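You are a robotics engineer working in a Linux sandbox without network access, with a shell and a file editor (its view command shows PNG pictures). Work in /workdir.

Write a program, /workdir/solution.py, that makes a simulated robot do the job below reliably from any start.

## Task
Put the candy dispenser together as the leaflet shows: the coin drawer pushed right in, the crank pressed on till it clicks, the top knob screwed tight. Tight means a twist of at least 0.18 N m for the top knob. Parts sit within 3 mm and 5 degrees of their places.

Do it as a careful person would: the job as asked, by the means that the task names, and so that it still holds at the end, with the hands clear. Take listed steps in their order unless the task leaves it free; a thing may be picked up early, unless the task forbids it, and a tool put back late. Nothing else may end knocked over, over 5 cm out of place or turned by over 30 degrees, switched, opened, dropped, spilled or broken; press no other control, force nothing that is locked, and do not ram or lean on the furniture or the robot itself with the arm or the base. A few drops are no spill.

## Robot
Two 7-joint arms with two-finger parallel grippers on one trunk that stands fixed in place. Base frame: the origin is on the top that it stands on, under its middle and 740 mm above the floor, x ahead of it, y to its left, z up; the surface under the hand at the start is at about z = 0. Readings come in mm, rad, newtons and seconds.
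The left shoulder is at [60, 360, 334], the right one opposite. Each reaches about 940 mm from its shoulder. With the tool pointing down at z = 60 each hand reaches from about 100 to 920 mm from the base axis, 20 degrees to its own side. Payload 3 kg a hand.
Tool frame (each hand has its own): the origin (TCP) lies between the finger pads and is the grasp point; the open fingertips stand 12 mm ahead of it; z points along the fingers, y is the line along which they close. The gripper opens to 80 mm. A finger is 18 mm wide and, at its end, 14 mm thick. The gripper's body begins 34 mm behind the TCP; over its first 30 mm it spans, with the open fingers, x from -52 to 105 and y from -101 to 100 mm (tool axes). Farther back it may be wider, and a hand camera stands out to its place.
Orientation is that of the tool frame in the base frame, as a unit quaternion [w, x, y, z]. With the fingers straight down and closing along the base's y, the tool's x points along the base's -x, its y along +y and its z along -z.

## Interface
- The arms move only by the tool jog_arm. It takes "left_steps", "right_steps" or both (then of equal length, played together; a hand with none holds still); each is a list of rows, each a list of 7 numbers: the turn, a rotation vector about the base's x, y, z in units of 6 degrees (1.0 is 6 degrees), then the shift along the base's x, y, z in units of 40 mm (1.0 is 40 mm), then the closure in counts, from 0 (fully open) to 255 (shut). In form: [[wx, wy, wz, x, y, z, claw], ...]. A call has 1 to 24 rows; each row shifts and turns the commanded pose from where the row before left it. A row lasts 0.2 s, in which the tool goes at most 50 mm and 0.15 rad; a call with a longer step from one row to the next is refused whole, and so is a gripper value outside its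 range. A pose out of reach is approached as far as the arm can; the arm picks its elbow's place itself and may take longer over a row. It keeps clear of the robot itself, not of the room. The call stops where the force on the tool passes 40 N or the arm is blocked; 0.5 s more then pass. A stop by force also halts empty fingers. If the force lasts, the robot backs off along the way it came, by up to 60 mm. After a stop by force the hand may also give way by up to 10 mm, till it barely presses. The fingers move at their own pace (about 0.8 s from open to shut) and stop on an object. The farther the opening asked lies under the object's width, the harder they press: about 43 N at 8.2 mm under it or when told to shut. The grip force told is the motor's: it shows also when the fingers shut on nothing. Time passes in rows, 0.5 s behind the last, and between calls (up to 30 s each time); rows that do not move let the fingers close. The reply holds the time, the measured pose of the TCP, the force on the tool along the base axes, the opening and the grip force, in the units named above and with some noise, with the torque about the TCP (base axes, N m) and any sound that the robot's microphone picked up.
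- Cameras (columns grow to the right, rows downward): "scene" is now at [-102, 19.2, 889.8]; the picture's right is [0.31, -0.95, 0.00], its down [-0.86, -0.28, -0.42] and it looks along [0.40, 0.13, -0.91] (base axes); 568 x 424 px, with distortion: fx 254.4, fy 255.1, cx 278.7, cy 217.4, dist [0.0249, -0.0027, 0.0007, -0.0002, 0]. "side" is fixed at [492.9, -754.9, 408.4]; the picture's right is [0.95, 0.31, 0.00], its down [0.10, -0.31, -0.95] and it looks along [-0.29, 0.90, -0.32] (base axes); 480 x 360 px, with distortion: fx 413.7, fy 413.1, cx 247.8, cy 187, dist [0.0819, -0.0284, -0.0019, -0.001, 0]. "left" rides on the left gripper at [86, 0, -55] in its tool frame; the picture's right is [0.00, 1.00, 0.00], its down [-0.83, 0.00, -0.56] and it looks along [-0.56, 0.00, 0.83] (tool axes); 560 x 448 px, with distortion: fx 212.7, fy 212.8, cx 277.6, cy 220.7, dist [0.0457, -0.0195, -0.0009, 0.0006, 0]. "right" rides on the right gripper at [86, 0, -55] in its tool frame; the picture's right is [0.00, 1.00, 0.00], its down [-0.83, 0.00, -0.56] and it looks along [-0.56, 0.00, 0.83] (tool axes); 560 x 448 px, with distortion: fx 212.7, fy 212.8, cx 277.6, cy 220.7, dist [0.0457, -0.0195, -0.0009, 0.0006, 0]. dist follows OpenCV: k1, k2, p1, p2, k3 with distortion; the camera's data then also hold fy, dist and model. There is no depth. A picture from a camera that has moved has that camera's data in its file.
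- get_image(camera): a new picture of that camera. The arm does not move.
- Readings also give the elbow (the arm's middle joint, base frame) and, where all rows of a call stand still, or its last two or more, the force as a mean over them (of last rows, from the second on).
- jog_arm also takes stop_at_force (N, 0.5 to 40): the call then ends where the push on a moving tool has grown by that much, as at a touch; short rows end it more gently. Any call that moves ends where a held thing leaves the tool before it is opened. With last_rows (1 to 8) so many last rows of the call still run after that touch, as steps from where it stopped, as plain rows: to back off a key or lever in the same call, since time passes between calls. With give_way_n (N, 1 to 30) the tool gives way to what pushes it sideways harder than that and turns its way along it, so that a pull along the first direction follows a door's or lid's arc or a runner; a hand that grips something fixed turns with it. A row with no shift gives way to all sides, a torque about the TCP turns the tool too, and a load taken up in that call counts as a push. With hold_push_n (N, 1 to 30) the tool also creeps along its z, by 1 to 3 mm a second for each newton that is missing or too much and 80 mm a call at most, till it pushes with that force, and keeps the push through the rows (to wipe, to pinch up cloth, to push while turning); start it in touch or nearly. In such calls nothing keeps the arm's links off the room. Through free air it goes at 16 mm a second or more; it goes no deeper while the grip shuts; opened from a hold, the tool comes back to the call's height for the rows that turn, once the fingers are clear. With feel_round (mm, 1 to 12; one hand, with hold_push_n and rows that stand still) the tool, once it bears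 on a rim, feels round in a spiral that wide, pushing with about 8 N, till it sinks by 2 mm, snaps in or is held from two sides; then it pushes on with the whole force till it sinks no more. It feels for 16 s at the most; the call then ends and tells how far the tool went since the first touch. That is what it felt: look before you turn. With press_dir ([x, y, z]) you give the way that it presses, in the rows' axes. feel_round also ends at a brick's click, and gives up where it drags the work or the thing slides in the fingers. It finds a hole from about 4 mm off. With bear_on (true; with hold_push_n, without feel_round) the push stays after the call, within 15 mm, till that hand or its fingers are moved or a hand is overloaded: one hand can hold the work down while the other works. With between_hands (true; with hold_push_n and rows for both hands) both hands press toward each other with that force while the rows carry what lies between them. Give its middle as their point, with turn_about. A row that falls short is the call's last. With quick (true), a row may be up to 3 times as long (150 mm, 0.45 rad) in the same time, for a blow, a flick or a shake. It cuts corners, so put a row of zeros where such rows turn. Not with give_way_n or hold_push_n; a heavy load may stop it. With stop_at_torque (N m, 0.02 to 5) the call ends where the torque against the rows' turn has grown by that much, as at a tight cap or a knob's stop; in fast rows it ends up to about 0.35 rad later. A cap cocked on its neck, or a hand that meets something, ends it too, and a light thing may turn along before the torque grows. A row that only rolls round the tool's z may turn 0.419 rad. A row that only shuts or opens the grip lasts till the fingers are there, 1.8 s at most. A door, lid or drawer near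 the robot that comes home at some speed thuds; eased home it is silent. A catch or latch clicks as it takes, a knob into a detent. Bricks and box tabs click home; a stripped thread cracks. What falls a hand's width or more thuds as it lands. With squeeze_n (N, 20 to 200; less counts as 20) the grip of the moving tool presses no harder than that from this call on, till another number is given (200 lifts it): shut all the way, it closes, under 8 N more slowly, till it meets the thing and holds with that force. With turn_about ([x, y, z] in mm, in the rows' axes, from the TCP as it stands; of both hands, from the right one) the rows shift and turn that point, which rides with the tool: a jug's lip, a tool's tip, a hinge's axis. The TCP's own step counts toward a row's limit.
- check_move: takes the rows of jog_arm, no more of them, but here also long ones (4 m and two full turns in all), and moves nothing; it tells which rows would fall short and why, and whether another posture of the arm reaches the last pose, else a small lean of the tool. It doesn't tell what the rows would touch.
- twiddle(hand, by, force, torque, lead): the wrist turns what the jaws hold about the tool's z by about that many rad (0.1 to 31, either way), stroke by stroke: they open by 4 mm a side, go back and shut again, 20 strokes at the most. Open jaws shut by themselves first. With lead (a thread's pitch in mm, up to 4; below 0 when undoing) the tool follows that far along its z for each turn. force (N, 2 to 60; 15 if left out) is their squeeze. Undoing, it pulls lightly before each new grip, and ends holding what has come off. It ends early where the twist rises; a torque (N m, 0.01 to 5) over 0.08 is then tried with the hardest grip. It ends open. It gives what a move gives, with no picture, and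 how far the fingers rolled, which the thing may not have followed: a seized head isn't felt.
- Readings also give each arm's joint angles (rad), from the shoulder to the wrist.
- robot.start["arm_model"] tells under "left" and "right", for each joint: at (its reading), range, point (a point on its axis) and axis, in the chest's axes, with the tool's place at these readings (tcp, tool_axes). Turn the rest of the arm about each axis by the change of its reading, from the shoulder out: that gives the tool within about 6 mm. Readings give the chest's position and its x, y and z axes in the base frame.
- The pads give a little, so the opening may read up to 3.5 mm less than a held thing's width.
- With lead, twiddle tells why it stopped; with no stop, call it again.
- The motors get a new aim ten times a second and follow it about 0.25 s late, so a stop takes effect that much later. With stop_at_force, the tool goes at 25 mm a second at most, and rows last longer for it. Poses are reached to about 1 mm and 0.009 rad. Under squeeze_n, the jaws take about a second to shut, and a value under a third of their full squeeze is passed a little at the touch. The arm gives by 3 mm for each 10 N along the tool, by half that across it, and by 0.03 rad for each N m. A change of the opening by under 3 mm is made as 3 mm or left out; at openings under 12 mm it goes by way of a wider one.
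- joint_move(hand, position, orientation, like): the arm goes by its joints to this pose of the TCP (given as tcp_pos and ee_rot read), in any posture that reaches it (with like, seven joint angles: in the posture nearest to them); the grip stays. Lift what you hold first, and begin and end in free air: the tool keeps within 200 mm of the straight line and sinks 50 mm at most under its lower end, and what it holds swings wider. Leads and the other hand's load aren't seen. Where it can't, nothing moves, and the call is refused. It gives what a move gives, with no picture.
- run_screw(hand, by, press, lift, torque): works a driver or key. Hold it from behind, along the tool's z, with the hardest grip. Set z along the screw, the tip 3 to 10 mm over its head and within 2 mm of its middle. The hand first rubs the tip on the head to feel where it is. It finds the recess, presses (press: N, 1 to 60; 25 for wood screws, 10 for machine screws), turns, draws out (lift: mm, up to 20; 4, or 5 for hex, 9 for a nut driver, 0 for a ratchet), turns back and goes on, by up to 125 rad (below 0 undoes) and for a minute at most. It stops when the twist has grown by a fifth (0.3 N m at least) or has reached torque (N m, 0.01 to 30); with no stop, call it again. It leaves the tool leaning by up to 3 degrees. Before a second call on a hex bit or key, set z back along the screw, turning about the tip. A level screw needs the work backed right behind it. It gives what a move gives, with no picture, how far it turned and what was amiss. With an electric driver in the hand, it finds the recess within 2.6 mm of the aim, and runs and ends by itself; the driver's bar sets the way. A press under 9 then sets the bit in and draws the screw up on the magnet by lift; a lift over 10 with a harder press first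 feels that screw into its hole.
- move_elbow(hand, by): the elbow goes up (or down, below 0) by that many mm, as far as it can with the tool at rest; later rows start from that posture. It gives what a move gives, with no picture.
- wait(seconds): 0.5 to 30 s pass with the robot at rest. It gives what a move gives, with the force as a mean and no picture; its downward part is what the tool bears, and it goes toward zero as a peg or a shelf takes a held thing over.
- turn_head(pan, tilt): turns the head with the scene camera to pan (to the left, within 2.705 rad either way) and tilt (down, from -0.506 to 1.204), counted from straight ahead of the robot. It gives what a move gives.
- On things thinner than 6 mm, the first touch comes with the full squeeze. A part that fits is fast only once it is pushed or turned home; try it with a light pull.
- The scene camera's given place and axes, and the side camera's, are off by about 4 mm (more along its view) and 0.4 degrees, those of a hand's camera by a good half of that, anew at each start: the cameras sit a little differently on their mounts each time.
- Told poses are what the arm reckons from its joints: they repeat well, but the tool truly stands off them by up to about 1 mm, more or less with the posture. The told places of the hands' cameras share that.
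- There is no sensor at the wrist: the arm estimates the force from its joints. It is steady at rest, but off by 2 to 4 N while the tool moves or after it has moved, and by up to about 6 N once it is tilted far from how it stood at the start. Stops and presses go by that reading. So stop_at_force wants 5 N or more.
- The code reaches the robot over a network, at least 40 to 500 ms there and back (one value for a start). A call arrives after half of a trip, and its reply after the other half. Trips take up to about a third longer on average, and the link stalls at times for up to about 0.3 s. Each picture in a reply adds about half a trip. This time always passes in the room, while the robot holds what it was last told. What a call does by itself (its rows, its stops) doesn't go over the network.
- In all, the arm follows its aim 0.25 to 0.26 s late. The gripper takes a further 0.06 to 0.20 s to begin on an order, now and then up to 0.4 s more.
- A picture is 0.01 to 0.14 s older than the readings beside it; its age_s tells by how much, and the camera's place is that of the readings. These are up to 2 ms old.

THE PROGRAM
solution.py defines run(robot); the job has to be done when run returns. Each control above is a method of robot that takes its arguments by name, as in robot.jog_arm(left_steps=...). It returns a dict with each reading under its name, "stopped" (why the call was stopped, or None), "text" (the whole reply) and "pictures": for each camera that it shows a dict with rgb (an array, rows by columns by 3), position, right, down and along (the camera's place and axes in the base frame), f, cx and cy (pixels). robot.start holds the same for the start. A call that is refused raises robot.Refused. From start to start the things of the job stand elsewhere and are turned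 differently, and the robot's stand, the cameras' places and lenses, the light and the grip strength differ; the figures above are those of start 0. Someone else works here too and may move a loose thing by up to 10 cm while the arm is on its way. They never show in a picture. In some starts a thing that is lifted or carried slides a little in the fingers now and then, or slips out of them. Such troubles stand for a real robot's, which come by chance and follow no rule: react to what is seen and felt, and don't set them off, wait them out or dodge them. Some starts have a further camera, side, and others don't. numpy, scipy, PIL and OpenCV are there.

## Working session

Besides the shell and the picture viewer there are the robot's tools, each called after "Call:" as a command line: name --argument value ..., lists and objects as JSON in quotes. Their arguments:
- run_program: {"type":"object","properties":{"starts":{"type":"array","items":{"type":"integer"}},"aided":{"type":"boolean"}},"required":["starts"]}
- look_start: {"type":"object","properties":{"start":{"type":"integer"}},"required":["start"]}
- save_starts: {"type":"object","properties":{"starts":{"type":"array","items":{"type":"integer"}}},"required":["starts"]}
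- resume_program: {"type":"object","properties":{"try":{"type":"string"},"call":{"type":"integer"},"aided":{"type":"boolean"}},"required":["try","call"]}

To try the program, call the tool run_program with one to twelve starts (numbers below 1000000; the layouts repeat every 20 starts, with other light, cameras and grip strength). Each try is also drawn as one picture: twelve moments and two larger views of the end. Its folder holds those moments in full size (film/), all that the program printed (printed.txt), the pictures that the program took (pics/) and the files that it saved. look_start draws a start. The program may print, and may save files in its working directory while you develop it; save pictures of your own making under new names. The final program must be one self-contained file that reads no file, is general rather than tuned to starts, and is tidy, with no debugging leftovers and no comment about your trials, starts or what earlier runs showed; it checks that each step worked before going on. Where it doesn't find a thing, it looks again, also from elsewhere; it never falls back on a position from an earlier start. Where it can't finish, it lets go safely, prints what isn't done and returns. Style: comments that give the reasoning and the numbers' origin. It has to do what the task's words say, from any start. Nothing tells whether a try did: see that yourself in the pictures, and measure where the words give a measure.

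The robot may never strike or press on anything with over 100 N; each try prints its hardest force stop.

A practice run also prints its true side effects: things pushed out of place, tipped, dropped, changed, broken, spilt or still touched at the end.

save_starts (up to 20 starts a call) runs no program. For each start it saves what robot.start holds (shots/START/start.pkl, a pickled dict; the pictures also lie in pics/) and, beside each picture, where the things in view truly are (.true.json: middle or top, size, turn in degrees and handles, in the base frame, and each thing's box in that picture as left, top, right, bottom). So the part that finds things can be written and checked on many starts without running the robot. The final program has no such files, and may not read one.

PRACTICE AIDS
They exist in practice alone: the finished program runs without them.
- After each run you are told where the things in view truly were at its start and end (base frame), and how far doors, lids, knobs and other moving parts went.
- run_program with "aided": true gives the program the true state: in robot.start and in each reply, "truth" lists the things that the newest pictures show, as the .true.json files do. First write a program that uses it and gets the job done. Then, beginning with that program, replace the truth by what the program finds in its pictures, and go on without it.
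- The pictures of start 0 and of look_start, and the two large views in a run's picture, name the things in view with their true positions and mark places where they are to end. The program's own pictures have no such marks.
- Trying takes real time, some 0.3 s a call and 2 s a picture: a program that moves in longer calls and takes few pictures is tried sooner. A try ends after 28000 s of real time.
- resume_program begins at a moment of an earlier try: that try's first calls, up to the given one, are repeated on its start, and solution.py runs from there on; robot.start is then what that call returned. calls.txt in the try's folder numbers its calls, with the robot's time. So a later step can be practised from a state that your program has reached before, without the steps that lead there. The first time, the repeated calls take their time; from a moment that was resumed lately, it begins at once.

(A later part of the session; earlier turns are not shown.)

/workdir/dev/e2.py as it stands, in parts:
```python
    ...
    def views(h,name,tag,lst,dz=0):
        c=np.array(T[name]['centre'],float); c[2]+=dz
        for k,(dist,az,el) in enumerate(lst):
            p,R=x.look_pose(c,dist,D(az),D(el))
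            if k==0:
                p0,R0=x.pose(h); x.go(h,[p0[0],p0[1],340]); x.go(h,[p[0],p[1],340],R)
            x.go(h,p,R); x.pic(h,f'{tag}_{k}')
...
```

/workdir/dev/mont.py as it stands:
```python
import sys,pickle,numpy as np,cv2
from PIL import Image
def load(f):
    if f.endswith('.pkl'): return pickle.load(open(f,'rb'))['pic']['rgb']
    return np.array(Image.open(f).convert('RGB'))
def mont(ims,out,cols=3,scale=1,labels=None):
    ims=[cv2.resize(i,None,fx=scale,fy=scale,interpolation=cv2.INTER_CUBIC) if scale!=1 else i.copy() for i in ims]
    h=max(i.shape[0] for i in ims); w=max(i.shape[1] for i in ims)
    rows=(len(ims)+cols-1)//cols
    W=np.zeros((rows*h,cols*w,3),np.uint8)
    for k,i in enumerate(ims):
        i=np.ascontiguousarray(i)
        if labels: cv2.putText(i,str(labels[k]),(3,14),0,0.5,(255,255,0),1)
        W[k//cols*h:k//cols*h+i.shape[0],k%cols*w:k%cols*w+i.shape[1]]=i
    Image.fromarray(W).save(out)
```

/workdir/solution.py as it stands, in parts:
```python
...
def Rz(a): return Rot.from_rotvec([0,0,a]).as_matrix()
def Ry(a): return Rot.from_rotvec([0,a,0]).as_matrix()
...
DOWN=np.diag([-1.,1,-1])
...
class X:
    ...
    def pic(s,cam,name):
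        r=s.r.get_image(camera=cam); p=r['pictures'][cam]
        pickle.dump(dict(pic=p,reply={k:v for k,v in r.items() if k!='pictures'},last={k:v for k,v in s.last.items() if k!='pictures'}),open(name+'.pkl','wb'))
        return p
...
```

```bash
mkdir -p /workdir/src; cd /workdir
cat > src/10_basics.py <<'EOF'
import math

import cv2
import numpy as np
from scipy.spatial.transform import Rotation

# Lengths are in mm, angles in rad, forces in N. A pose is a 4 x 4 matrix.

DEG = math.pi / 180
UP = np.array([0.0, 0.0, 1.0])
HANDS = ("left", "right")


class Trouble(Exception):
    """A step did not work. The caller tries again, or gives up safely."""


def turn(vector):
    return Rotation.from_rotvec(vector).as_matrix()


def turn_vector(matrix):
    return Rotation.from_matrix(matrix).as_rotvec()


def spin(angle):
    """The turn about z."""
    return turn([0.0, 0.0, angle])


def pose(position=(0.0, 0.0, 0.0), rotation=None):
    result = np.eye(4)
    result[:3, 3] = position
    if rotation is not None:
        result[:3, :3] = rotation
    return result


def inverse(frame):
    return pose(-frame[:3, :3].T @ frame[:3, 3], frame[:3, :3].T)


def carry(frame, points):
    """Points given in `frame`, expressed in the frame that `frame` is given in."""
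    return np.asarray(points, float) @ frame[:3, :3].T + frame[:3, 3]


def shifted(frame, shift):
    """The same orientation, moved by `shift` along the outer axes."""
    return pose(frame[:3, 3] + shift, frame[:3, :3])


def nudged(frame, change):
    """Moved by change[:3] and turned by change[3:], both along its own axes."""
    return frame @ pose(change[:3], turn(change[3:]))


def between(start, end, share):
    """A pose on the straight way from `start` to `end`."""
    swing = turn_vector(end[:3, :3] @ start[:3, :3].T)
    return pose(start[:3, 3] + share * (end[:3, 3] - start[:3, 3]), turn(share * swing) @ start[:3, :3])


def apart(first, second):
    """The distance and the angle between two poses."""
    return (float(np.linalg.norm(first[:3, 3] - second[:3, 3])),
            float(np.linalg.norm(turn_vector(first[:3, :3].T @ second[:3, :3]))))


def unit(vectors):
    vectors = np.asarray(vectors, float)
    return vectors / np.maximum(np.linalg.norm(vectors, axis=-1, keepdims=True), 1e-9)


def level(angle):
    """The level unit vector with that bearing."""
    return np.array([math.cos(angle), math.sin(angle), 0.0])


def bearing(vector):
    return math.atan2(vector[1], vector[0])


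def wrap(angle, period=2 * math.pi):
    return (angle + period / 2) % period - period / 2


def tilt_of(frame):
    """How far the frame's z leans from upright."""
    return math.acos(max(-1.0, min(1.0, frame[2, 2])))


def tool_pose(position, heading, lean=0.0):
    """A tool pose with the camera's side towards `heading` and the jaws closing level.

    With lean 0 the fingers point down. A positive lean swings them towards the
    camera's side, which raises the camera till it looks down on them from above;
    a negative one lowers the camera till it looks at them from behind.
    """
    return pose(position, spin(heading) @ turn([0.0, -lean, 0.0]) @ np.diag([1.0, -1.0, -1.0]))
EOF
cat > src/20_edges.py <<'EOF'


# ---------------------------------------------------------------------------
# Measuring in pictures: a model's edges are laid on the picture and pulled onto it
# ---------------------------------------------------------------------------

# How red, green and blue change from the inner side of an edge to its outer side.
DARK = (0.33, 0.34, 0.33)      # a dark thing on lighter ground
LIGHT = (-0.33, -0.34, -0.33)
RED = (-0.5, 0.5, 0.0)
YELLOW = (-0.4, -0.1, 0.5)
METAL = (-0.9, 0.8, -0.2)      # a face that mirrors the room, beside the green of the table
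ANY = (0.0, 0.0, 0.0)          # a change of any kind


class Edges:
    """Sample points on a thing's edges, in its own frame.

    `out` points from the inner side across the edge. `faces` holds the normals
    of the two faces that meet there. An outline edge counts only where just one
    of them is turned to the camera, a crease wherever one is.
    """

    FIELDS = ("point", "along", "out", "colour", "faces", "crease")

    def __init__(self, point, along, out, colour, faces, crease):
        count = len(point)
        self.point = np.asarray(point, float)
        self.along, self.out, self.colour = (
            np.broadcast_to(np.asarray(item, float), (count, 3)) for item in (along, out, colour))
        self.faces = np.broadcast_to(np.asarray(faces, float), (count, 2, 3))
        self.crease = np.broadcast_to(crease, (count,))

    def __add__(self, other):
        return Edges(*(np.concatenate([getattr(self, name), getattr(other, name)]) for name in self.FIELDS))

    def only(self, keep):
        return Edges(*(getattr(self, name)[keep] for name in self.FIELDS))

    def placed(self, frame):
        rotation = frame[:3, :3].T
        return Edges(carry(frame, self.point), self.along @ rotation, self.out @ rotation,
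                     self.colour, self.faces @ rotation, self.crease)

    def facing(self, eye):
        """Those that show from `eye`; outline edges get the `out` that leaves the thing."""
        lit = np.einsum("nfk,nk->nf", self.faces, eye - self.point) > 0
        outline = lit[:, 0] != lit[:, 1]
        out = np.where(self.crease[:, None], self.out, self.faces.sum(1))
        edges = Edges(self.point, self.along, out, self.colour, self.faces, self.crease)
        return edges.only(np.where(self.crease, lit.any(1), outline))


def join(parts):
    parts = list(parts)
    return sum(parts[1:], parts[0])


def line(start, end, face, out, colour, crease=True, step=2.0):
    """A straight edge of the face with normal `face`, whose neighbour has the normal `out`."""
    start, end = np.asarray(start, float), np.asarray(end, float)
    count = max(2, round(np.linalg.norm(end - start) / step))
    share = (np.arange(count)[:, None] + 0.5) / count
    faces = (face, face) if crease else (face, out)
    return Edges(start + share * (end - start), unit(end - start), out, colour, faces, crease)


def circle(radius, z, colour, crease=True, inner=False, top=True, span=(0.0, 2 * math.pi), step=3.0):
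    """The rim of a level face round the z axis; `inner` if the face lies outside it."""
    count = max(round((span[1] - span[0]) * radius / step), round((span[1] - span[0]) * 2.5), 2)
    angle = span[0] + (span[1] - span[0]) * (np.arange(count) + 0.5) / count
    radial = np.stack([np.cos(angle), np.sin(angle), 0 * angle], 1)
    out = -radial if inner else radial
    face = np.broadcast_to(UP if top else -UP, out.shape)
    return Edges(radius * radial + z * UP, np.cross(UP, radial), out, colour,
                 np.stack([face, face if crease else out], 1), crease)


def box_outline(low, high, colour, trim=1.0):
    """The twelve edges of a box, as outline edges, without their last `trim` mm."""
    axes, bounds, parts = np.eye(3), np.array([low, high], float), []
    for k in range(3):
        i, j = (k + 1) % 3, (k + 2) % 3
        for a in (0, 1):
            for b in (0, 1):
                foot = axes[i] * bounds[a, i] + axes[j] * bounds[b, j]
                parts.append(line(foot + axes[k] * (low[k] + trim), foot + axes[k] * (high[k] - trim),
                                  axes[i] * (2 * a - 1), axes[j] * (2 * b - 1), colour, crease=False))
    return join(parts)


def behind_box(points, eye, low, high):
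    """Which of the points a box hides from `eye`."""
    way = eye - points
    way = np.where(np.abs(way) < 1e-9, 1e-9, way)
    first, second = (np.asarray(low) - points) / way, (np.asarray(high) - points) / way
    enter, leave = np.minimum(first, second).max(1), np.maximum(first, second).min(1)
    return (enter < leave) & (leave > 0.01) & (enter < 1)


def behind_drum(points, eye, radius, bottom, top):
    """Which of the points an upright cylinder round the z axis hides from `eye`."""
    way = eye - points
    rise = np.where(np.abs(way[:, 2]) < 1e-9, 1e-9, way[:, 2])
    ends = np.stack([(bottom - points[:, 2]) / rise, (top - points[:, 2]) / rise])
    enter, leave = np.maximum(ends.min(0), 0.01), np.minimum(ends.max(0), 1.0)
    nearest = -(points[:, :2] * way[:, :2]).sum(1) / np.maximum((way[:, :2] ** 2).sum(1), 1e-9)
    share = np.clip(nearest, enter, leave)
    return (enter < leave) & (np.linalg.norm(points[:, :2] + share[:, None] * way[:, :2], axis=1) < radius)


class View:
    """A picture with its lens and the pose of its camera (x right, y down, z ahead)."""

    def __init__(self, picture, camera, tool=None, gap=None):
        self.rgb = picture["rgb"]
        self.smooth = cv2.GaussianBlur(self.rgb.astype(np.float32), (0, 0), 0.6)
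        self.focal = np.array([picture["f"], picture.get("fy", picture["f"])])
        self.centre = np.array([picture["cx"], picture["cy"]])
        self.dist = np.array(picture.get("dist", [0.0] * 5), float)
        self.camera, self.tool, self.gap = camera, tool, gap
        self.blocked = []   # further things in the way: functions of (points, eye)

    @property
    def eye(self):
        return self.camera[:3, 3]

    def pixels(self, points):
        """Where the points show; far outside the picture for those beside or behind the camera."""
        local = (np.asarray(points, float) - self.eye) @ self.camera[:3, :3]
        depth = np.maximum(local[..., 2], 1e-3)
        x, y = local[..., 0] / depth, local[..., 1] / depth
        square = np.minimum(x * x + y * y, 3.2)   # the lens's polynomial holds only to the corners
        k1, k2, p1, p2, k3 = self.dist
        gain = 1 + square * (k1 + square * (k2 + square * k3))
        flat = np.stack([x * gain + 2 * p1 * x * y + p2 * (square + 2 * x * x),
                         y * gain + p1 * (square + 2 * y * y) + 2 * p2 * x * y], -1)
        return np.clip(flat * self.focal + self.centre, -2e4, 2e4)

    def inside(self, pixels, border=3):
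        height, width = self.rgb.shape[:2]
        return ((pixels >= border) & (pixels < [width - border, height - border])).all(-1)

    def sample(self, pixels, image=None):
        grid = np.asarray(pixels, np.float32)
        return cv2.remap(self.smooth if image is None else image, grid[..., 0], grid[..., 1],
                         cv2.INTER_LINEAR, borderMode=cv2.BORDER_REPLICATE)

    def hidden(self, points, margin=1.0):
        """Which of the points lie behind the camera's own hand or another known thing."""
        result = np.zeros(len(points), bool)
        if self.tool is not None:
            to_tool = inverse(self.tool)
            local, eye = carry(to_tool, points), carry(to_tool, self.eye)
            for low, high in hand_boxes(self.gap):
                result |= behind_box(local, eye, low - margin, high + margin)
        for blocks in self.blocked:
            result |= blocks(points, self.eye)
        return result

    def normals(self, edges):
        """The pixels of the edge points, and the unit vectors across the edges there, outwards."""
        pixels = self.pixels(edges.point)
        along = unit(self.pixels(edges.point + 0.1 * edges.along) - pixels)
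        across = np.stack([along[:, 1], -along[:, 0]], 1)
        outward = ((self.pixels(edges.point + 0.1 * edges.out) - pixels) * across).sum(1)
        return pixels, across * np.where(outward < 0, -1.0, 1.0)[:, None]

    def find_edges(self, pixels, across, colour, reach):
        """For each point, how many pixels off the edge lies (within `reach`), and its contrast."""
        steps = np.arange(-reach - 1.0, reach + 1.01, 0.5)
        along = across[:, ::-1] * [1.0, -1.0]
        grid = pixels[:, None] + steps[None, :, None] * across[:, None]
        profile = sum(self.sample(grid + side * along[:, None]) for side in (-1.0, 0.0, 1.0)) / 3
        slope = profile[:, 2:] - profile[:, :-2]
        strength = np.where(colour.any(1)[:, None], np.einsum("nsk,nk->ns", slope, colour),
                            np.linalg.norm(slope, axis=2) / math.sqrt(3))
        middle = strength[:, 1:-1]
        peak = (middle >= strength[:, :-2]) & (middle >= strength[:, 2:])
        # Of two edges of like contrast, the nearer one is taken.
        best = np.argmax(np.where(peak, middle, 0.0) * (1 - 0.5 * (steps[2:-2] / reach) ** 2), 1)
        rows = np.arange(len(pixels))
        before, top, after = (strength[rows, best + k] for k in range(3))
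        vertex = 0.25 * (before - after) / np.minimum(before - 2 * top + after, -1e-6)
        return steps[best + 2] + np.clip(vertex, -0.5, 0.5), np.where(peak[rows, best], np.maximum(top, 0), 0.0)


class Fit:
    """A fitted pose. `support` is the share of the edge points in view that lie on an edge."""

    def __init__(self, frame, support, count):
        self.frame, self.support, self.count = frame, support, count


def fit(views, shape, guess, spread, reach=(6, 4, 2.5, 1.5, 1.5), faint=6.0, own_hand=True):
    """The pose near `guess` at which the edges of `shape` lie best on those in the views.

    shape(eye) gives the edges that show from a point of the thing's own frame.
    `spread` is how far the guess may be off: three shifts and three turns along its
    own axes, 0 for what is known. `reach` is the width of the search in each round,
    in pixels, and `faint` the contrast below which an edge counts for less.
    """
    spread = np.maximum(np.asarray(spread, float), 1e-6)
    change, support, count = np.zeros(6), 0.0, 0
    for width in reach:
        frame = nudged(guess, change)
        slopes, offsets, trust = [], [], []
        for view in views:
            local = shape(carry(inverse(frame), view.eye))
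            edges = local.placed(frame)
            keep = view.inside(view.pixels(edges.point))
            if own_hand:
                keep &= ~view.hidden(edges.point)
            if not keep.any():
                continue
            local, edges = local.only(keep), edges.only(keep)
            pixels, across = view.normals(edges)
            offset, contrast = view.find_edges(pixels, across, edges.colour, width)
            moves = [view.pixels(carry(nudged(guess, change + 1e-3 * step), local.point)) - pixels
                     for step in np.eye(6)]
            slopes.append(np.stack([(move * across).sum(1) / 1e-3 for move in moves], 1))
            offsets.append(offset)
            trust.append(np.minimum(contrast / faint, 1.0) ** 2)
        if not slopes:
            return Fit(frame, 0.0, 0)
        slopes, offsets, trust = np.concatenate(slopes), np.concatenate(offsets), np.concatenate(trust)
        step = np.zeros(6)
        for scale in np.geomspace(width, max(width / 5, 0.35), 6):
            # Neighbouring points share their errors, so each counts as good to a pixel only.
            weight = trust / (1 + ((offsets - slopes @ step) / scale) ** 2) ** 2
            step = np.linalg.solve((slopes.T * weight) @ slopes + np.diag(spread ** -2.0),
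                                   (slopes.T * weight) @ offsets - change / spread ** 2)
        change += step
        support = float(np.mean(trust * (np.abs(offsets - slopes @ step) < 0.8)))
        count = len(offsets)
    return Fit(nudged(guess, change), support, count)


# ---------------------------------------------------------------------------
# The hand's own shape, and where its camera truly sits
# ---------------------------------------------------------------------------

# The hand camera in the tool frame, as the robot tells it on average.
MOUNT = pose([85.6, 0.0, -54.6], np.array([[0.0, -0.8273, -0.5618], [1.0, 0.0, 0.0], [0.0, -0.5618, 0.8273]]))


def hand_boxes(gap):
    """The body and the fingers as they show to the hand's camera: boxes in the tool frame."""
    boxes = [(np.array([-21.0, -102.0, -100.0]), np.array([21.0, 102.0, -34.0]))]
    for inner, outer, back, front in ((0.0, 15.0, -6.0, 10.5), (8.0, 21.0, -14.0, -6.0), (12.0, 27.0, -34.0, -14.0)):
        for side in (-1, 1):
            near, far = sorted((side * (gap / 2 + inner), side * (gap / 2 + outer)))
            boxes.append((np.array([-9.0, near, back]), np.array([9.0, far, front])))
    return boxes


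FINGER = dict(pad=9.5, out=14.6, tip=10.0, back=-5.6, knee_y=15.6, knee_z=-6.3, top_y=26.3, top_z=-22.5, top2=26.3)


def finger_edges(gap, F=FINGER):
    """The edges of both fingers that face the camera, measured in many pictures of the hand."""
    parts = []
    for side in (-1, 1):
        def at(y, z, x=9.0):
            return x, side * (gap / 2 + y), z
        face, outward = (1.0, 0.0, 0.0), (0.0, side, 0.0)
        parts += [
            line(at(F["pad"], -4.5), at(F["pad"], 9.0), face, outward, DARK, step=0.5),      # black pad | white finger
            line(at(F["out"], -4.5), at(F["out"], 9.0), face, outward, ANY, step=1.0),
            line(at(2.0, F["tip"]), at(8.5, F["tip"]), face, UP, DARK, step=0.7),          # the pad's end
            line(at(10.5, F["tip"]), at(13.5, F["tip"]), face, UP, ANY, step=0.5),
            line(at(8.5, F["back"], 7.5), at(8.5, F["back"], -7.5), face, (0.0, side, -1.0), DARK, step=0.7),
            line(at(F["knee_y"] + 1, F["knee_z"] - 1.5), at(F["top_y"] - 1, F["top_z"] + 1.5), face, outward, ANY, step=1.0),
            line(at(F["top2"], -24.0), at(F["top2"], -30.0), face, outward, ANY, step=1.0),
        ]
    return join(parts)
EOF
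cat > dev/vis.py <<'EOF'
import sys,glob,pickle,json; sys.path.insert(0,'/workdir/dev')
from mont import mont
for _f in sorted(glob.glob('/workdir/src/*.py')): exec(compile(open(_f).read(),_f,'exec'))
np.set_printoptions(precision=2,suppress=True,linewidth=200)
def draw(view,shape,frame,size=None,scale=4,hide=True,flip=True,extra=()):
    e=shape(carry(inverse(frame),view.eye)).placed(frame)
    if hide: e=e.only(~view.hidden(e.point))
    px=view.pixels(e.point); px=px[view.inside(px)]
    if len(px)==0: px=np.array([view.centre])
    c=(px.min(0)+px.max(0))/2; r=max((px.max(0)-px.min(0)).max()/2*1.2,20)
    S=size or int(2*r*scale); s=S/(2*r)
    M=np.array([[s,0,S/2-s*c[0]],[0,s,S/2-s*c[1]]])
    im=cv2.warpAffine(view.rgb,M,(S,S),flags=cv2.INTER_CUBIC)
    for p in px@M[:,:2].T+M[:,2]: cv2.circle(im,(int(p[0]*16),int(p[1]*16)),16,(0,255,255),-1,cv2.LINE_AA,4)
    return im[::-1,::-1].copy() if flip else im
def told(pic): return pose(pic['position'],Rotation.from_matrix(np.array([pic['right'],pic['down'],pic['along']]).T).as_matrix())
EOF
cat > /tmp/p.py <<'EOF'
exec(open('/workdir/dev/vis.py').read())
S=[]
for f in sorted(glob.glob('shots/*/start.pkl')):
    st=pickle.load(open(f,'rb'))
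    for h in HANDS: S.append(View(st['pictures'][h],MOUNT))
sp=[1.5,1.5,1.5,.005,.005,.005]
def cal(v,F):
    e=finger_edges(80,F); best=None
    for dy in (-2.5,0,2.5):
      for dz in (-2.5,0,2.5):
        r=fit([v],lambda eye:e,pose([0,dy,dz]),[2,2,2,.004,.004,.004],reach=(4,3,2,1.5,1.5),faint=15)
        if best is None or r.support>best.support: best=r
    return best
F=dict(FINGER)
R=[cal(v,F) for v in S]
print(np.array([r.support for r in R]))
print(np.mean([r.frame[:3,3] for r in R],0),np.std([r.frame[:3,3] for r in R],0))
# residual per line
e=finger_edges(80,F); res=[]
for v,r in zip(S,R):
    ee=e.placed(r.frame); px,ac=v.normals(ee); o,c=v.find_edges(px,ac,ee.colour,2.5); res.append(np.where(c>10,o,np.nan))
m=np.nanmedian(res,0); n=len(m)//2
print(m[:n]); print(m[n:])
mont([draw(S[i],lambda eye:e,R[i].frame,800,hide=False)[250:550] for i in (0,1,6,7,14,15)],'pics/m1.png',2)
EOF
python3 /tmp/p.py
```

```text
[0.78 0.78 0.61 0.72 0.63 0.66 0.75 0.68 0.7  0.7  0.81 0.66 0.75 0.73 0.65 0.54 0.53 0.68 0.7  0.66 0.68 0.64 0.76 0.6  0.62 0.67 0.64 0.63 0.57 0.64 0.48 0.68 0.76 0.51 0.66 0.59 0.72 0.67 0.73
 0.51]
[-0.09 -0.1   0.87] [1.71 1.45 2.8 ]
[-0.    0.    0.04  0.07  0.03  0.01  0.04  0.02  0.02  0.01 -0.   -0.   -0.02 -0.03 -0.03 -0.04 -0.05 -0.05 -0.04 -0.04 -0.06 -0.05 -0.1  -0.14 -0.16 -0.27 -0.47 -0.   -0.   -0.04 -0.02 -0.02 -0.03
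 -0.07 -0.08 -0.13 -0.1  -0.08 -0.15 -0.16 -0.38 -1.07 -1.06 -1.08 -1.11 -1.13 -0.98 -1.08 -1.04 -1.02 -0.72 -0.96 -1.07 -1.11 -1.1  -1.08  0.08  0.02 -0.01 -0.01 -0.02 -0.02 -0.01 -0.01 -0.    0.
  0.02  0.    0.   -0.01 -0.01 -0.02 -0.02 -0.04 -0.02 -0.02 -0.05  0.94  0.95  0.92  0.98  1.01  1.02  1.07  1.14  1.1   1.07  1.21  1.18  1.26  1.14  1.19  1.3   1.05  1.16  1.07  1.1   1.12  1.1 ]
[ 0.01 -0.    0.03  0.01  0.01  0.01  0.01  0.01  0.03  0.04  0.03  0.04 -0.    0.01 -0.    0.02  0.   -0.02 -0.   -0.03 -0.02 -0.04 -0.03 -0.04 -0.11 -0.25 -0.46  0.2   0.13  0.12  0.15  0.04  0.04
  0.01  0.03  0.04  0.02 -0.04 -0.07 -0.11 -0.34 -1.04 -1.   -0.97 -0.96 -0.94 -0.87 -0.82 -0.8  -0.83 -0.54 -0.77 -0.91 -0.91 -0.94 -0.99  0.01  0.01  0.    0.02 -0.01  0.01 -0.01 -0.   -0.04 -0.02
 -0.04 -0.01 -0.06 -0.03 -0.03 -0.02 -0.02 -0.   -0.    0.   -0.03  1.21  1.27  1.34  1.39  1.44  1.41  1.5   1.53  1.62  1.64  1.6   1.65  1.8   1.86  1.88  1.91  1.85  1.92  1.77  1.91  1.94  1.96]
```

Call:
save_starts --starts '[20,21,22,23,24,25,26,27,28,29,30,31,32,33,34,35,36,37,38,39]'

```text
shots/20: start.pkl, pics/000_scene.true.json, pics/000_right.true.json, pics/000_left.true.json, pics/000_side.true.json
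shots/21: start.pkl, pics/000_scene.true.json, pics/000_right.true.json, pics/000_left.true.json, pics/000_side.true.json
shots/22: start.pkl, pics/000_scene.true.json, pics/000_right.true.json, pics/000_left.true.json, pics/000_side.true.json
shots/23: start.pkl, pics/000_scene.true.json, pics/000_right.true.json, pics/000_left.true.json, pics/000_side.true.json
shots/24: start.pkl, pics/000_scene.true.json, pics/000_right.true.json, pics/000_left.true.json, pics/000_side.true.json
shots/25: start.pkl, pics/000_scene.true.json, pics/000_right.true.json, pics/000_left.true.json, pics/000_side.true.json
shots/26: start.pkl, pics/000_scene.true.json, pics/000_right.true.json, pics/000_left.true.json, pics/000_side.true.json
shots/27: start.pkl, pics/000_scene.true.json, pics/000_right.true.json, pics/000_left.true.json, pics/000_side.true.json
shots/28: start.pkl, pics/000_scene.true.json, pics/000_right.true.json, pics/000_left.true.json, pics/000_side.true.json
shots/29: start.pkl, pics/000_scene.true.json, pics/000_right.true.json, pics/000_left.true.json, pics/000_side.true.json
shots/30: start.pkl, pics/000_scene.true.json, pics/000_right.true.json, pics/000_left.true.json, pics/000_side.true.json
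shots/31: start.pkl, pics/000_scene.true.json, pics/000_right.true.json, pics/000_left.true.json, pics/000_side.true.json
shots/32: start.pkl, pics/000_scene.true.json, pics/000_right.true.json, pics/000_left.true.json, pics/000_side.true.json
shots/33: start.pkl, pics/000_scene.true.json, pics/000_right.true.json, pics/000_left.true.json, pics/000_side.true.json
shots/34: start.pkl, pics/000_scene.true.json, pics/000_right.true.json, pics/000_left.true.json, pics/000_side.true.json
shots/35: start.pkl, pics/000_scene.true.json, pics/000_right.true.json, pics/000_left.true.json, pics/000_side.true.json
shots/36: start.pkl, pics/000_scene.true.json, pics/000_right.true.json, pics/000_left.true.json, pics/000_side.true.json
shots/37: start.pkl, pics/000_scene.true.json, pics/000_right.true.json, pics/000_left.true.json, pics/000_side.true.json
shots/38: start.pkl, pics/000_scene.true.json, pics/000_right.true.json, pics/000_left.true.json, pics/000_side.true.json
shots/39: start.pkl, pics/000_scene.true.json, pics/000_right.true.json, pics/000_left.true.json, pics/000_side.true.json
```

Call:
save_starts --starts '[40,41,42,43,44,45,46,47,48,49,50,51,52,53,54,55,56,57,58,59]'

```text
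shots/40: start.pkl, pics/000_scene.true.json, pics/000_right.true.json, pics/000_left.true.json, pics/000_side.true.json
shots/41: start.pkl, pics/000_scene.true.json, pics/000_right.true.json, pics/000_left.true.json, pics/000_side.true.json
shots/42: start.pkl, pics/000_scene.true.json, pics/000_right.true.json, pics/000_left.true.json, pics/000_side.true.json
shots/43: start.pkl, pics/000_scene.true.json, pics/000_right.true.json, pics/000_left.true.json, pics/000_side.true.json
shots/44: start.pkl, pics/000_scene.true.json, pics/000_right.true.json, pics/000_left.true.json, pics/000_side.true.json
shots/45: start.pkl, pics/000_scene.true.json, pics/000_right.true.json, pics/000_left.true.json, pics/000_side.true.json
shots/46: start.pkl, pics/000_scene.true.json, pics/000_right.true.json, pics/000_left.true.json, pics/000_side.true.json
shots/47: start.pkl, pics/000_scene.true.json, pics/000_right.true.json, pics/000_left.true.json, pics/000_side.true.json
shots/48: start.pkl, pics/000_scene.true.json, pics/000_right.true.json, pics/000_left.true.json, pics/000_side.true.json
shots/49: start.pkl, pics/000_scene.true.json, pics/000_right.true.json, pics/000_left.true.json, pics/000_side.true.json
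shots/50: start.pkl, pics/000_scene.true.json, pics/000_right.true.json, pics/000_left.true.json, pics/000_side.true.json
shots/51: start.pkl, pics/000_scene.true.json, pics/000_right.true.json, pics/000_left.true.json, pics/000_side.true.json
shots/52: start.pkl, pics/000_scene.true.json, pics/000_right.true.json, pics/000_left.true.json, pics/000_side.true.json
shots/53: start.pkl, pics/000_scene.true.json, pics/000_right.true.json, pics/000_left.true.json, pics/000_side.true.json
shots/54: start.pkl, pics/000_scene.true.json, pics/000_right.true.json, pics/000_left.true.json, pics/000_side.true.json
shots/55: start.pkl, pics/000_scene.true.json, pics/000_right.true.json, pics/000_left.true.json, pics/000_side.true.json
shots/56: start.pkl, pics/000_scene.true.json, pics/000_right.true.json, pics/000_left.true.json, pics/000_side.true.json
shots/57: start.pkl, pics/000_scene.true.json, pics/000_right.true.json, pics/000_left.true.json, pics/000_side.true.json
shots/58: start.pkl, pics/000_scene.true.json, pics/000_right.true.json, pics/000_left.true.json, pics/000_side.true.json
shots/59: start.pkl, pics/000_scene.true.json, pics/000_right.true.json, pics/000_left.true.json, pics/000_side.true.json
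```

View /workdir/pics/m1.png

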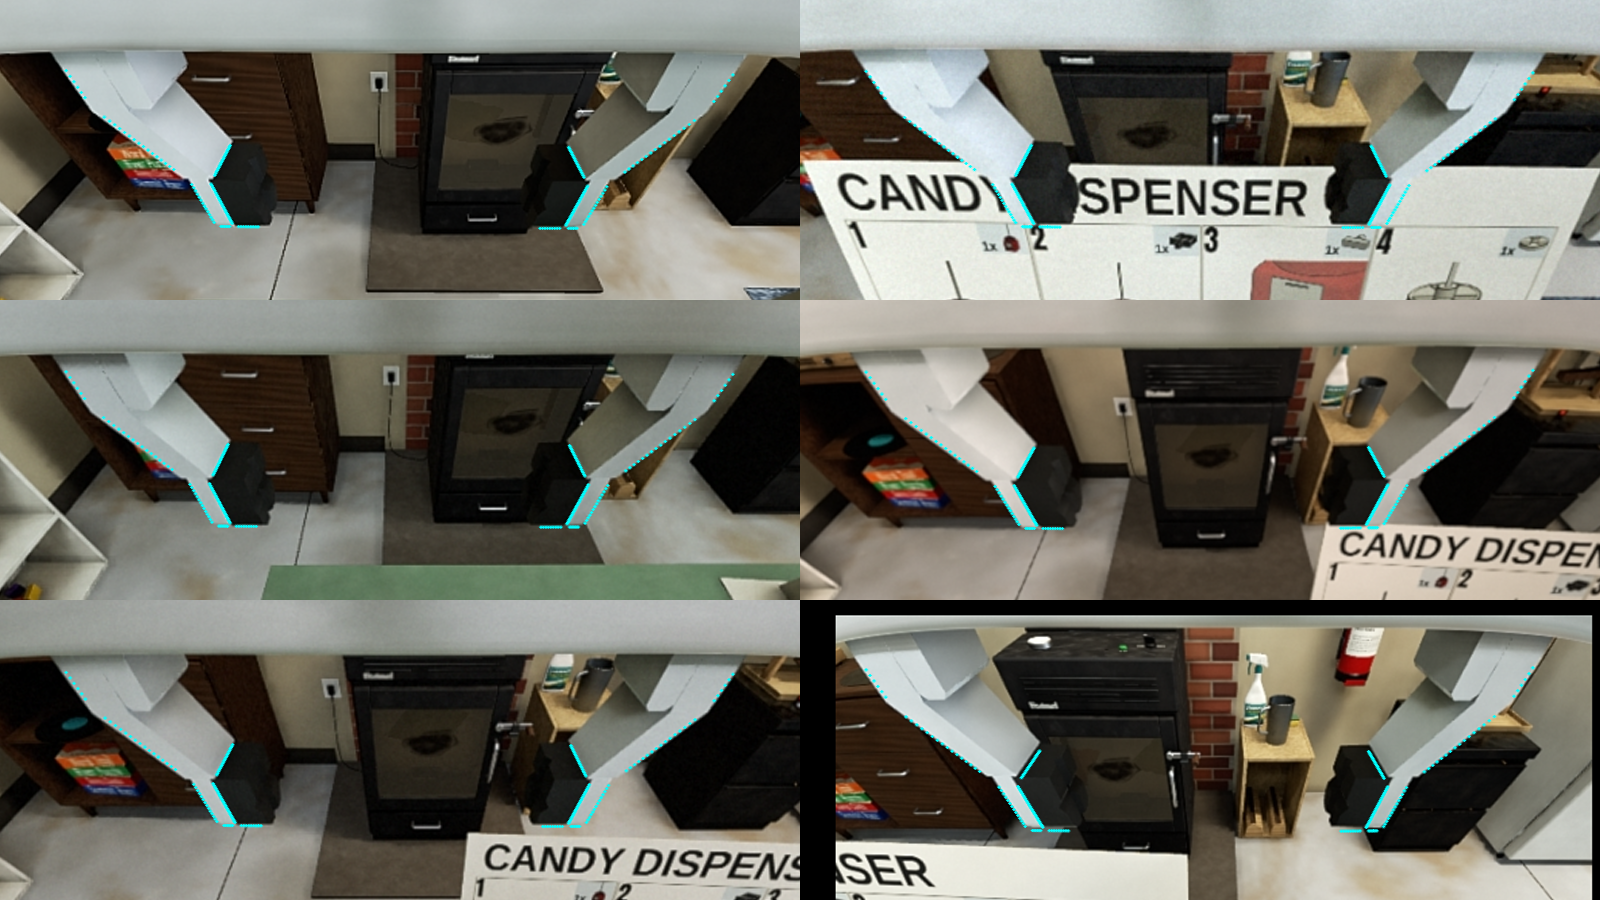

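```bash
cd /workdir; cat > /tmp/p.py <<'EOF'
exec(open('/workdir/dev/vis.py').read())
S=[];M=[];A=[]
for f in sorted(glob.glob('shots/*/start.pkl')):
    st=pickle.load(open(f,'rb'))
    for h in HANDS:
        S.append(View(st['pictures'][h],MOUNT)); q=st[h+'_ee_rot']
        T=pose(st[h+'_tcp_pos'],Rotation.from_quat([*q[1:],q[0]]).as_matrix()); m=inverse(T)@told(st['pictures'][h]); M.append(m[:3,3]); A.append(turn_vector(m[:3,:3]@MOUNT[:3,:3].T))
print('told mount',np.mean(M,0),np.std(M,0),np.degrees(np.mean(A,0)),np.degrees(np.std(A,0)))
# start, end, out, colour, step
LN=[[(8.8,9.5,-4.5),(8.8,9.5,8.),(0,1,0),DARK,.5],[(8.8,14.6,-4.5),(8.8,14.6,8.),(0,1,0),ANY,1],
 [(8.8,2,9.5),(8.8,8.0,9.5),(0,0,1),DARK,.5],[(8.8,10.5,9.5),(8.8,13.5,9.5),(0,0,1),ANY,.5],
 [(7.5,8.5,-5.6),(-7.5,8.5,-5.6),(0,1,-1),DARK,.7],[(9,16.6,-7.8),(10.3,25.3,-21),(0,1,1),ANY,1],[(10.5,26.3,-24),(10.5,26.3,-30),(0,1,0),ANY,1]]
LN=[[np.array(a,float),np.array(b,float),np.array(o,float),c,s] for a,b,o,c,s in LN]
def build(gap):
    P=[];idx=[]
    for side in (-1,1):
        m=np.array([1,side,1.]); g=np.array([0,gap/2,0])
        for k,(a,b,o,c,s) in enumerate(LN):
            e=line((a+g)*m,(b+g)*m,(1,0,0),o*m,c,step=s); P.append(e); n=len(e.point); idx+=[(k,(i+.5)/n,side) for i in range(n)]
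    return join(P),np.array(idx)
R=[None]*len(S)
for it in range(5):
    e,idx=build(80)
    for i,v in enumerate(S):
        G=[pose([0,dy,dz]) for dy in (-2.5,0,2.5) for dz in (-2.5,0,2.5)] if it in (0,2) else [R[i].frame]
        r=max((fit([v],lambda eye:e,g,[2,2,2,.004,.004,.004],reach=(4,3,2),faint=15) for g in G),key=lambda r:r.support)
        R[i]=fit([v],lambda eye:e,pose(r.frame[:3,3]),[2,2,2,.004,.004,.004],reach=(2,1.5,1.5),faint=15)
    t=np.array([r.frame[:3,3] for r in R]); w=np.array([turn_vector(r.frame[:3,:3]) for r in R])
    print(it,'support',np.percentile([r.support for r in R],[0,10,50,90]),'mean',t.mean(0),t.std(0),np.degrees(w.mean(0)),np.degrees(w.std(0)))
    res=[]
    for v,r in zip(S,R):
        ee=e.placed(r.frame); px,ac=v.normals(ee); o,c=v.find_edges(px,ac,ee.colour,2.5); res.append(np.where(c>10,o,np.nan))
    m=np.nanmedian(res,0); v=S[0]; px,ac=v.normals(e)
    for k,l in enumerate(LN):
        sel=idx[:,0]==k; d=unit(l[2]*[0,1,1])
        gain=((v.pixels(e.point+np.c_[0*m,d[1]*idx[:,2],d[2]+0*m])-px)*ac).sum(1)[sel]
        c=np.polyfit(idx[sel,1],m[sel]/gain,1)
        if k in (5,6): l[0]+=d*c[1]; l[1]+=d*(c[0]+c[1])
        else: l[0]+=d*(c[1]+c[0]/2); l[1]+=d*(c[1]+c[0]/2)
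        l[0][2]+=t.mean(0)[2]*.8; l[1][2]+=t.mean(0)[2]*.8
        if it==4: print(k,l[0],l[1],c)
EOF
python3 /tmp/p.py
```

```text
told mount [ 85.65   0.01 -54.52] [0.62 0.59 0.24] [ 0.   -0.04 -0.01] [0.06 0.05 0.06]
0 support [0.48 0.79 0.85 0.89] mean [-0.06 -0.08  0.55] [1.67 1.58 2.58] [-0.02  0.01  0.01] [0.09 0.02 0.06]
1 support [0.45 0.88 0.96 1.  ] mean [-0.05 -0.07  0.11] [1.67 1.58 2.58] [-0.01  0.01 -0.  ] [0.1  0.07 0.07]
2 support [0.52 0.9  0.96 1.  ] mean [-0.06 -0.06  0.02] [1.74 1.52 2.58] [-0.   -0.   -0.01] [0.1  0.07 0.07]
3 support [0.59 0.9  0.96 1.  ] mean [-0.08 -0.07  0.02] [1.79 1.51 2.58] [-0.   -0.   -0.01] [0.1  0.07 0.07]
4 support [0.69 0.9  0.96 1.  ] mean [-0.08 -0.06  0.01] [1.81 1.51 2.59] [-0.   -0.01 -0.01] [0.1  0.07 0.07]
0 [ 8.8   9.5  -3.94] [8.8  9.5  8.56] [-0.07  0.03]
1 [ 8.8  14.6  -3.94] [ 8.8  14.6   8.56] [-0.14  0.07]
2 [ 8.8   2.   10.03] [ 8.8   8.   10.03] [ 0.11 -0.06]
3 [ 8.8  10.5  10.14] [ 8.8  13.5  10.14] [-0.15  0.08]
4 [ 7.5   8.49 -5.03] [-7.5   8.49 -5.03] [-0.01  0.  ]
5 [ 9.   16.9  -6.94] [ 10.3   24.84 -20.89] [ 0.   -0.01]
6 [ 10.5   25.43 -23.44] [ 10.5   25.41 -29.44] [ 0. -0.]
```

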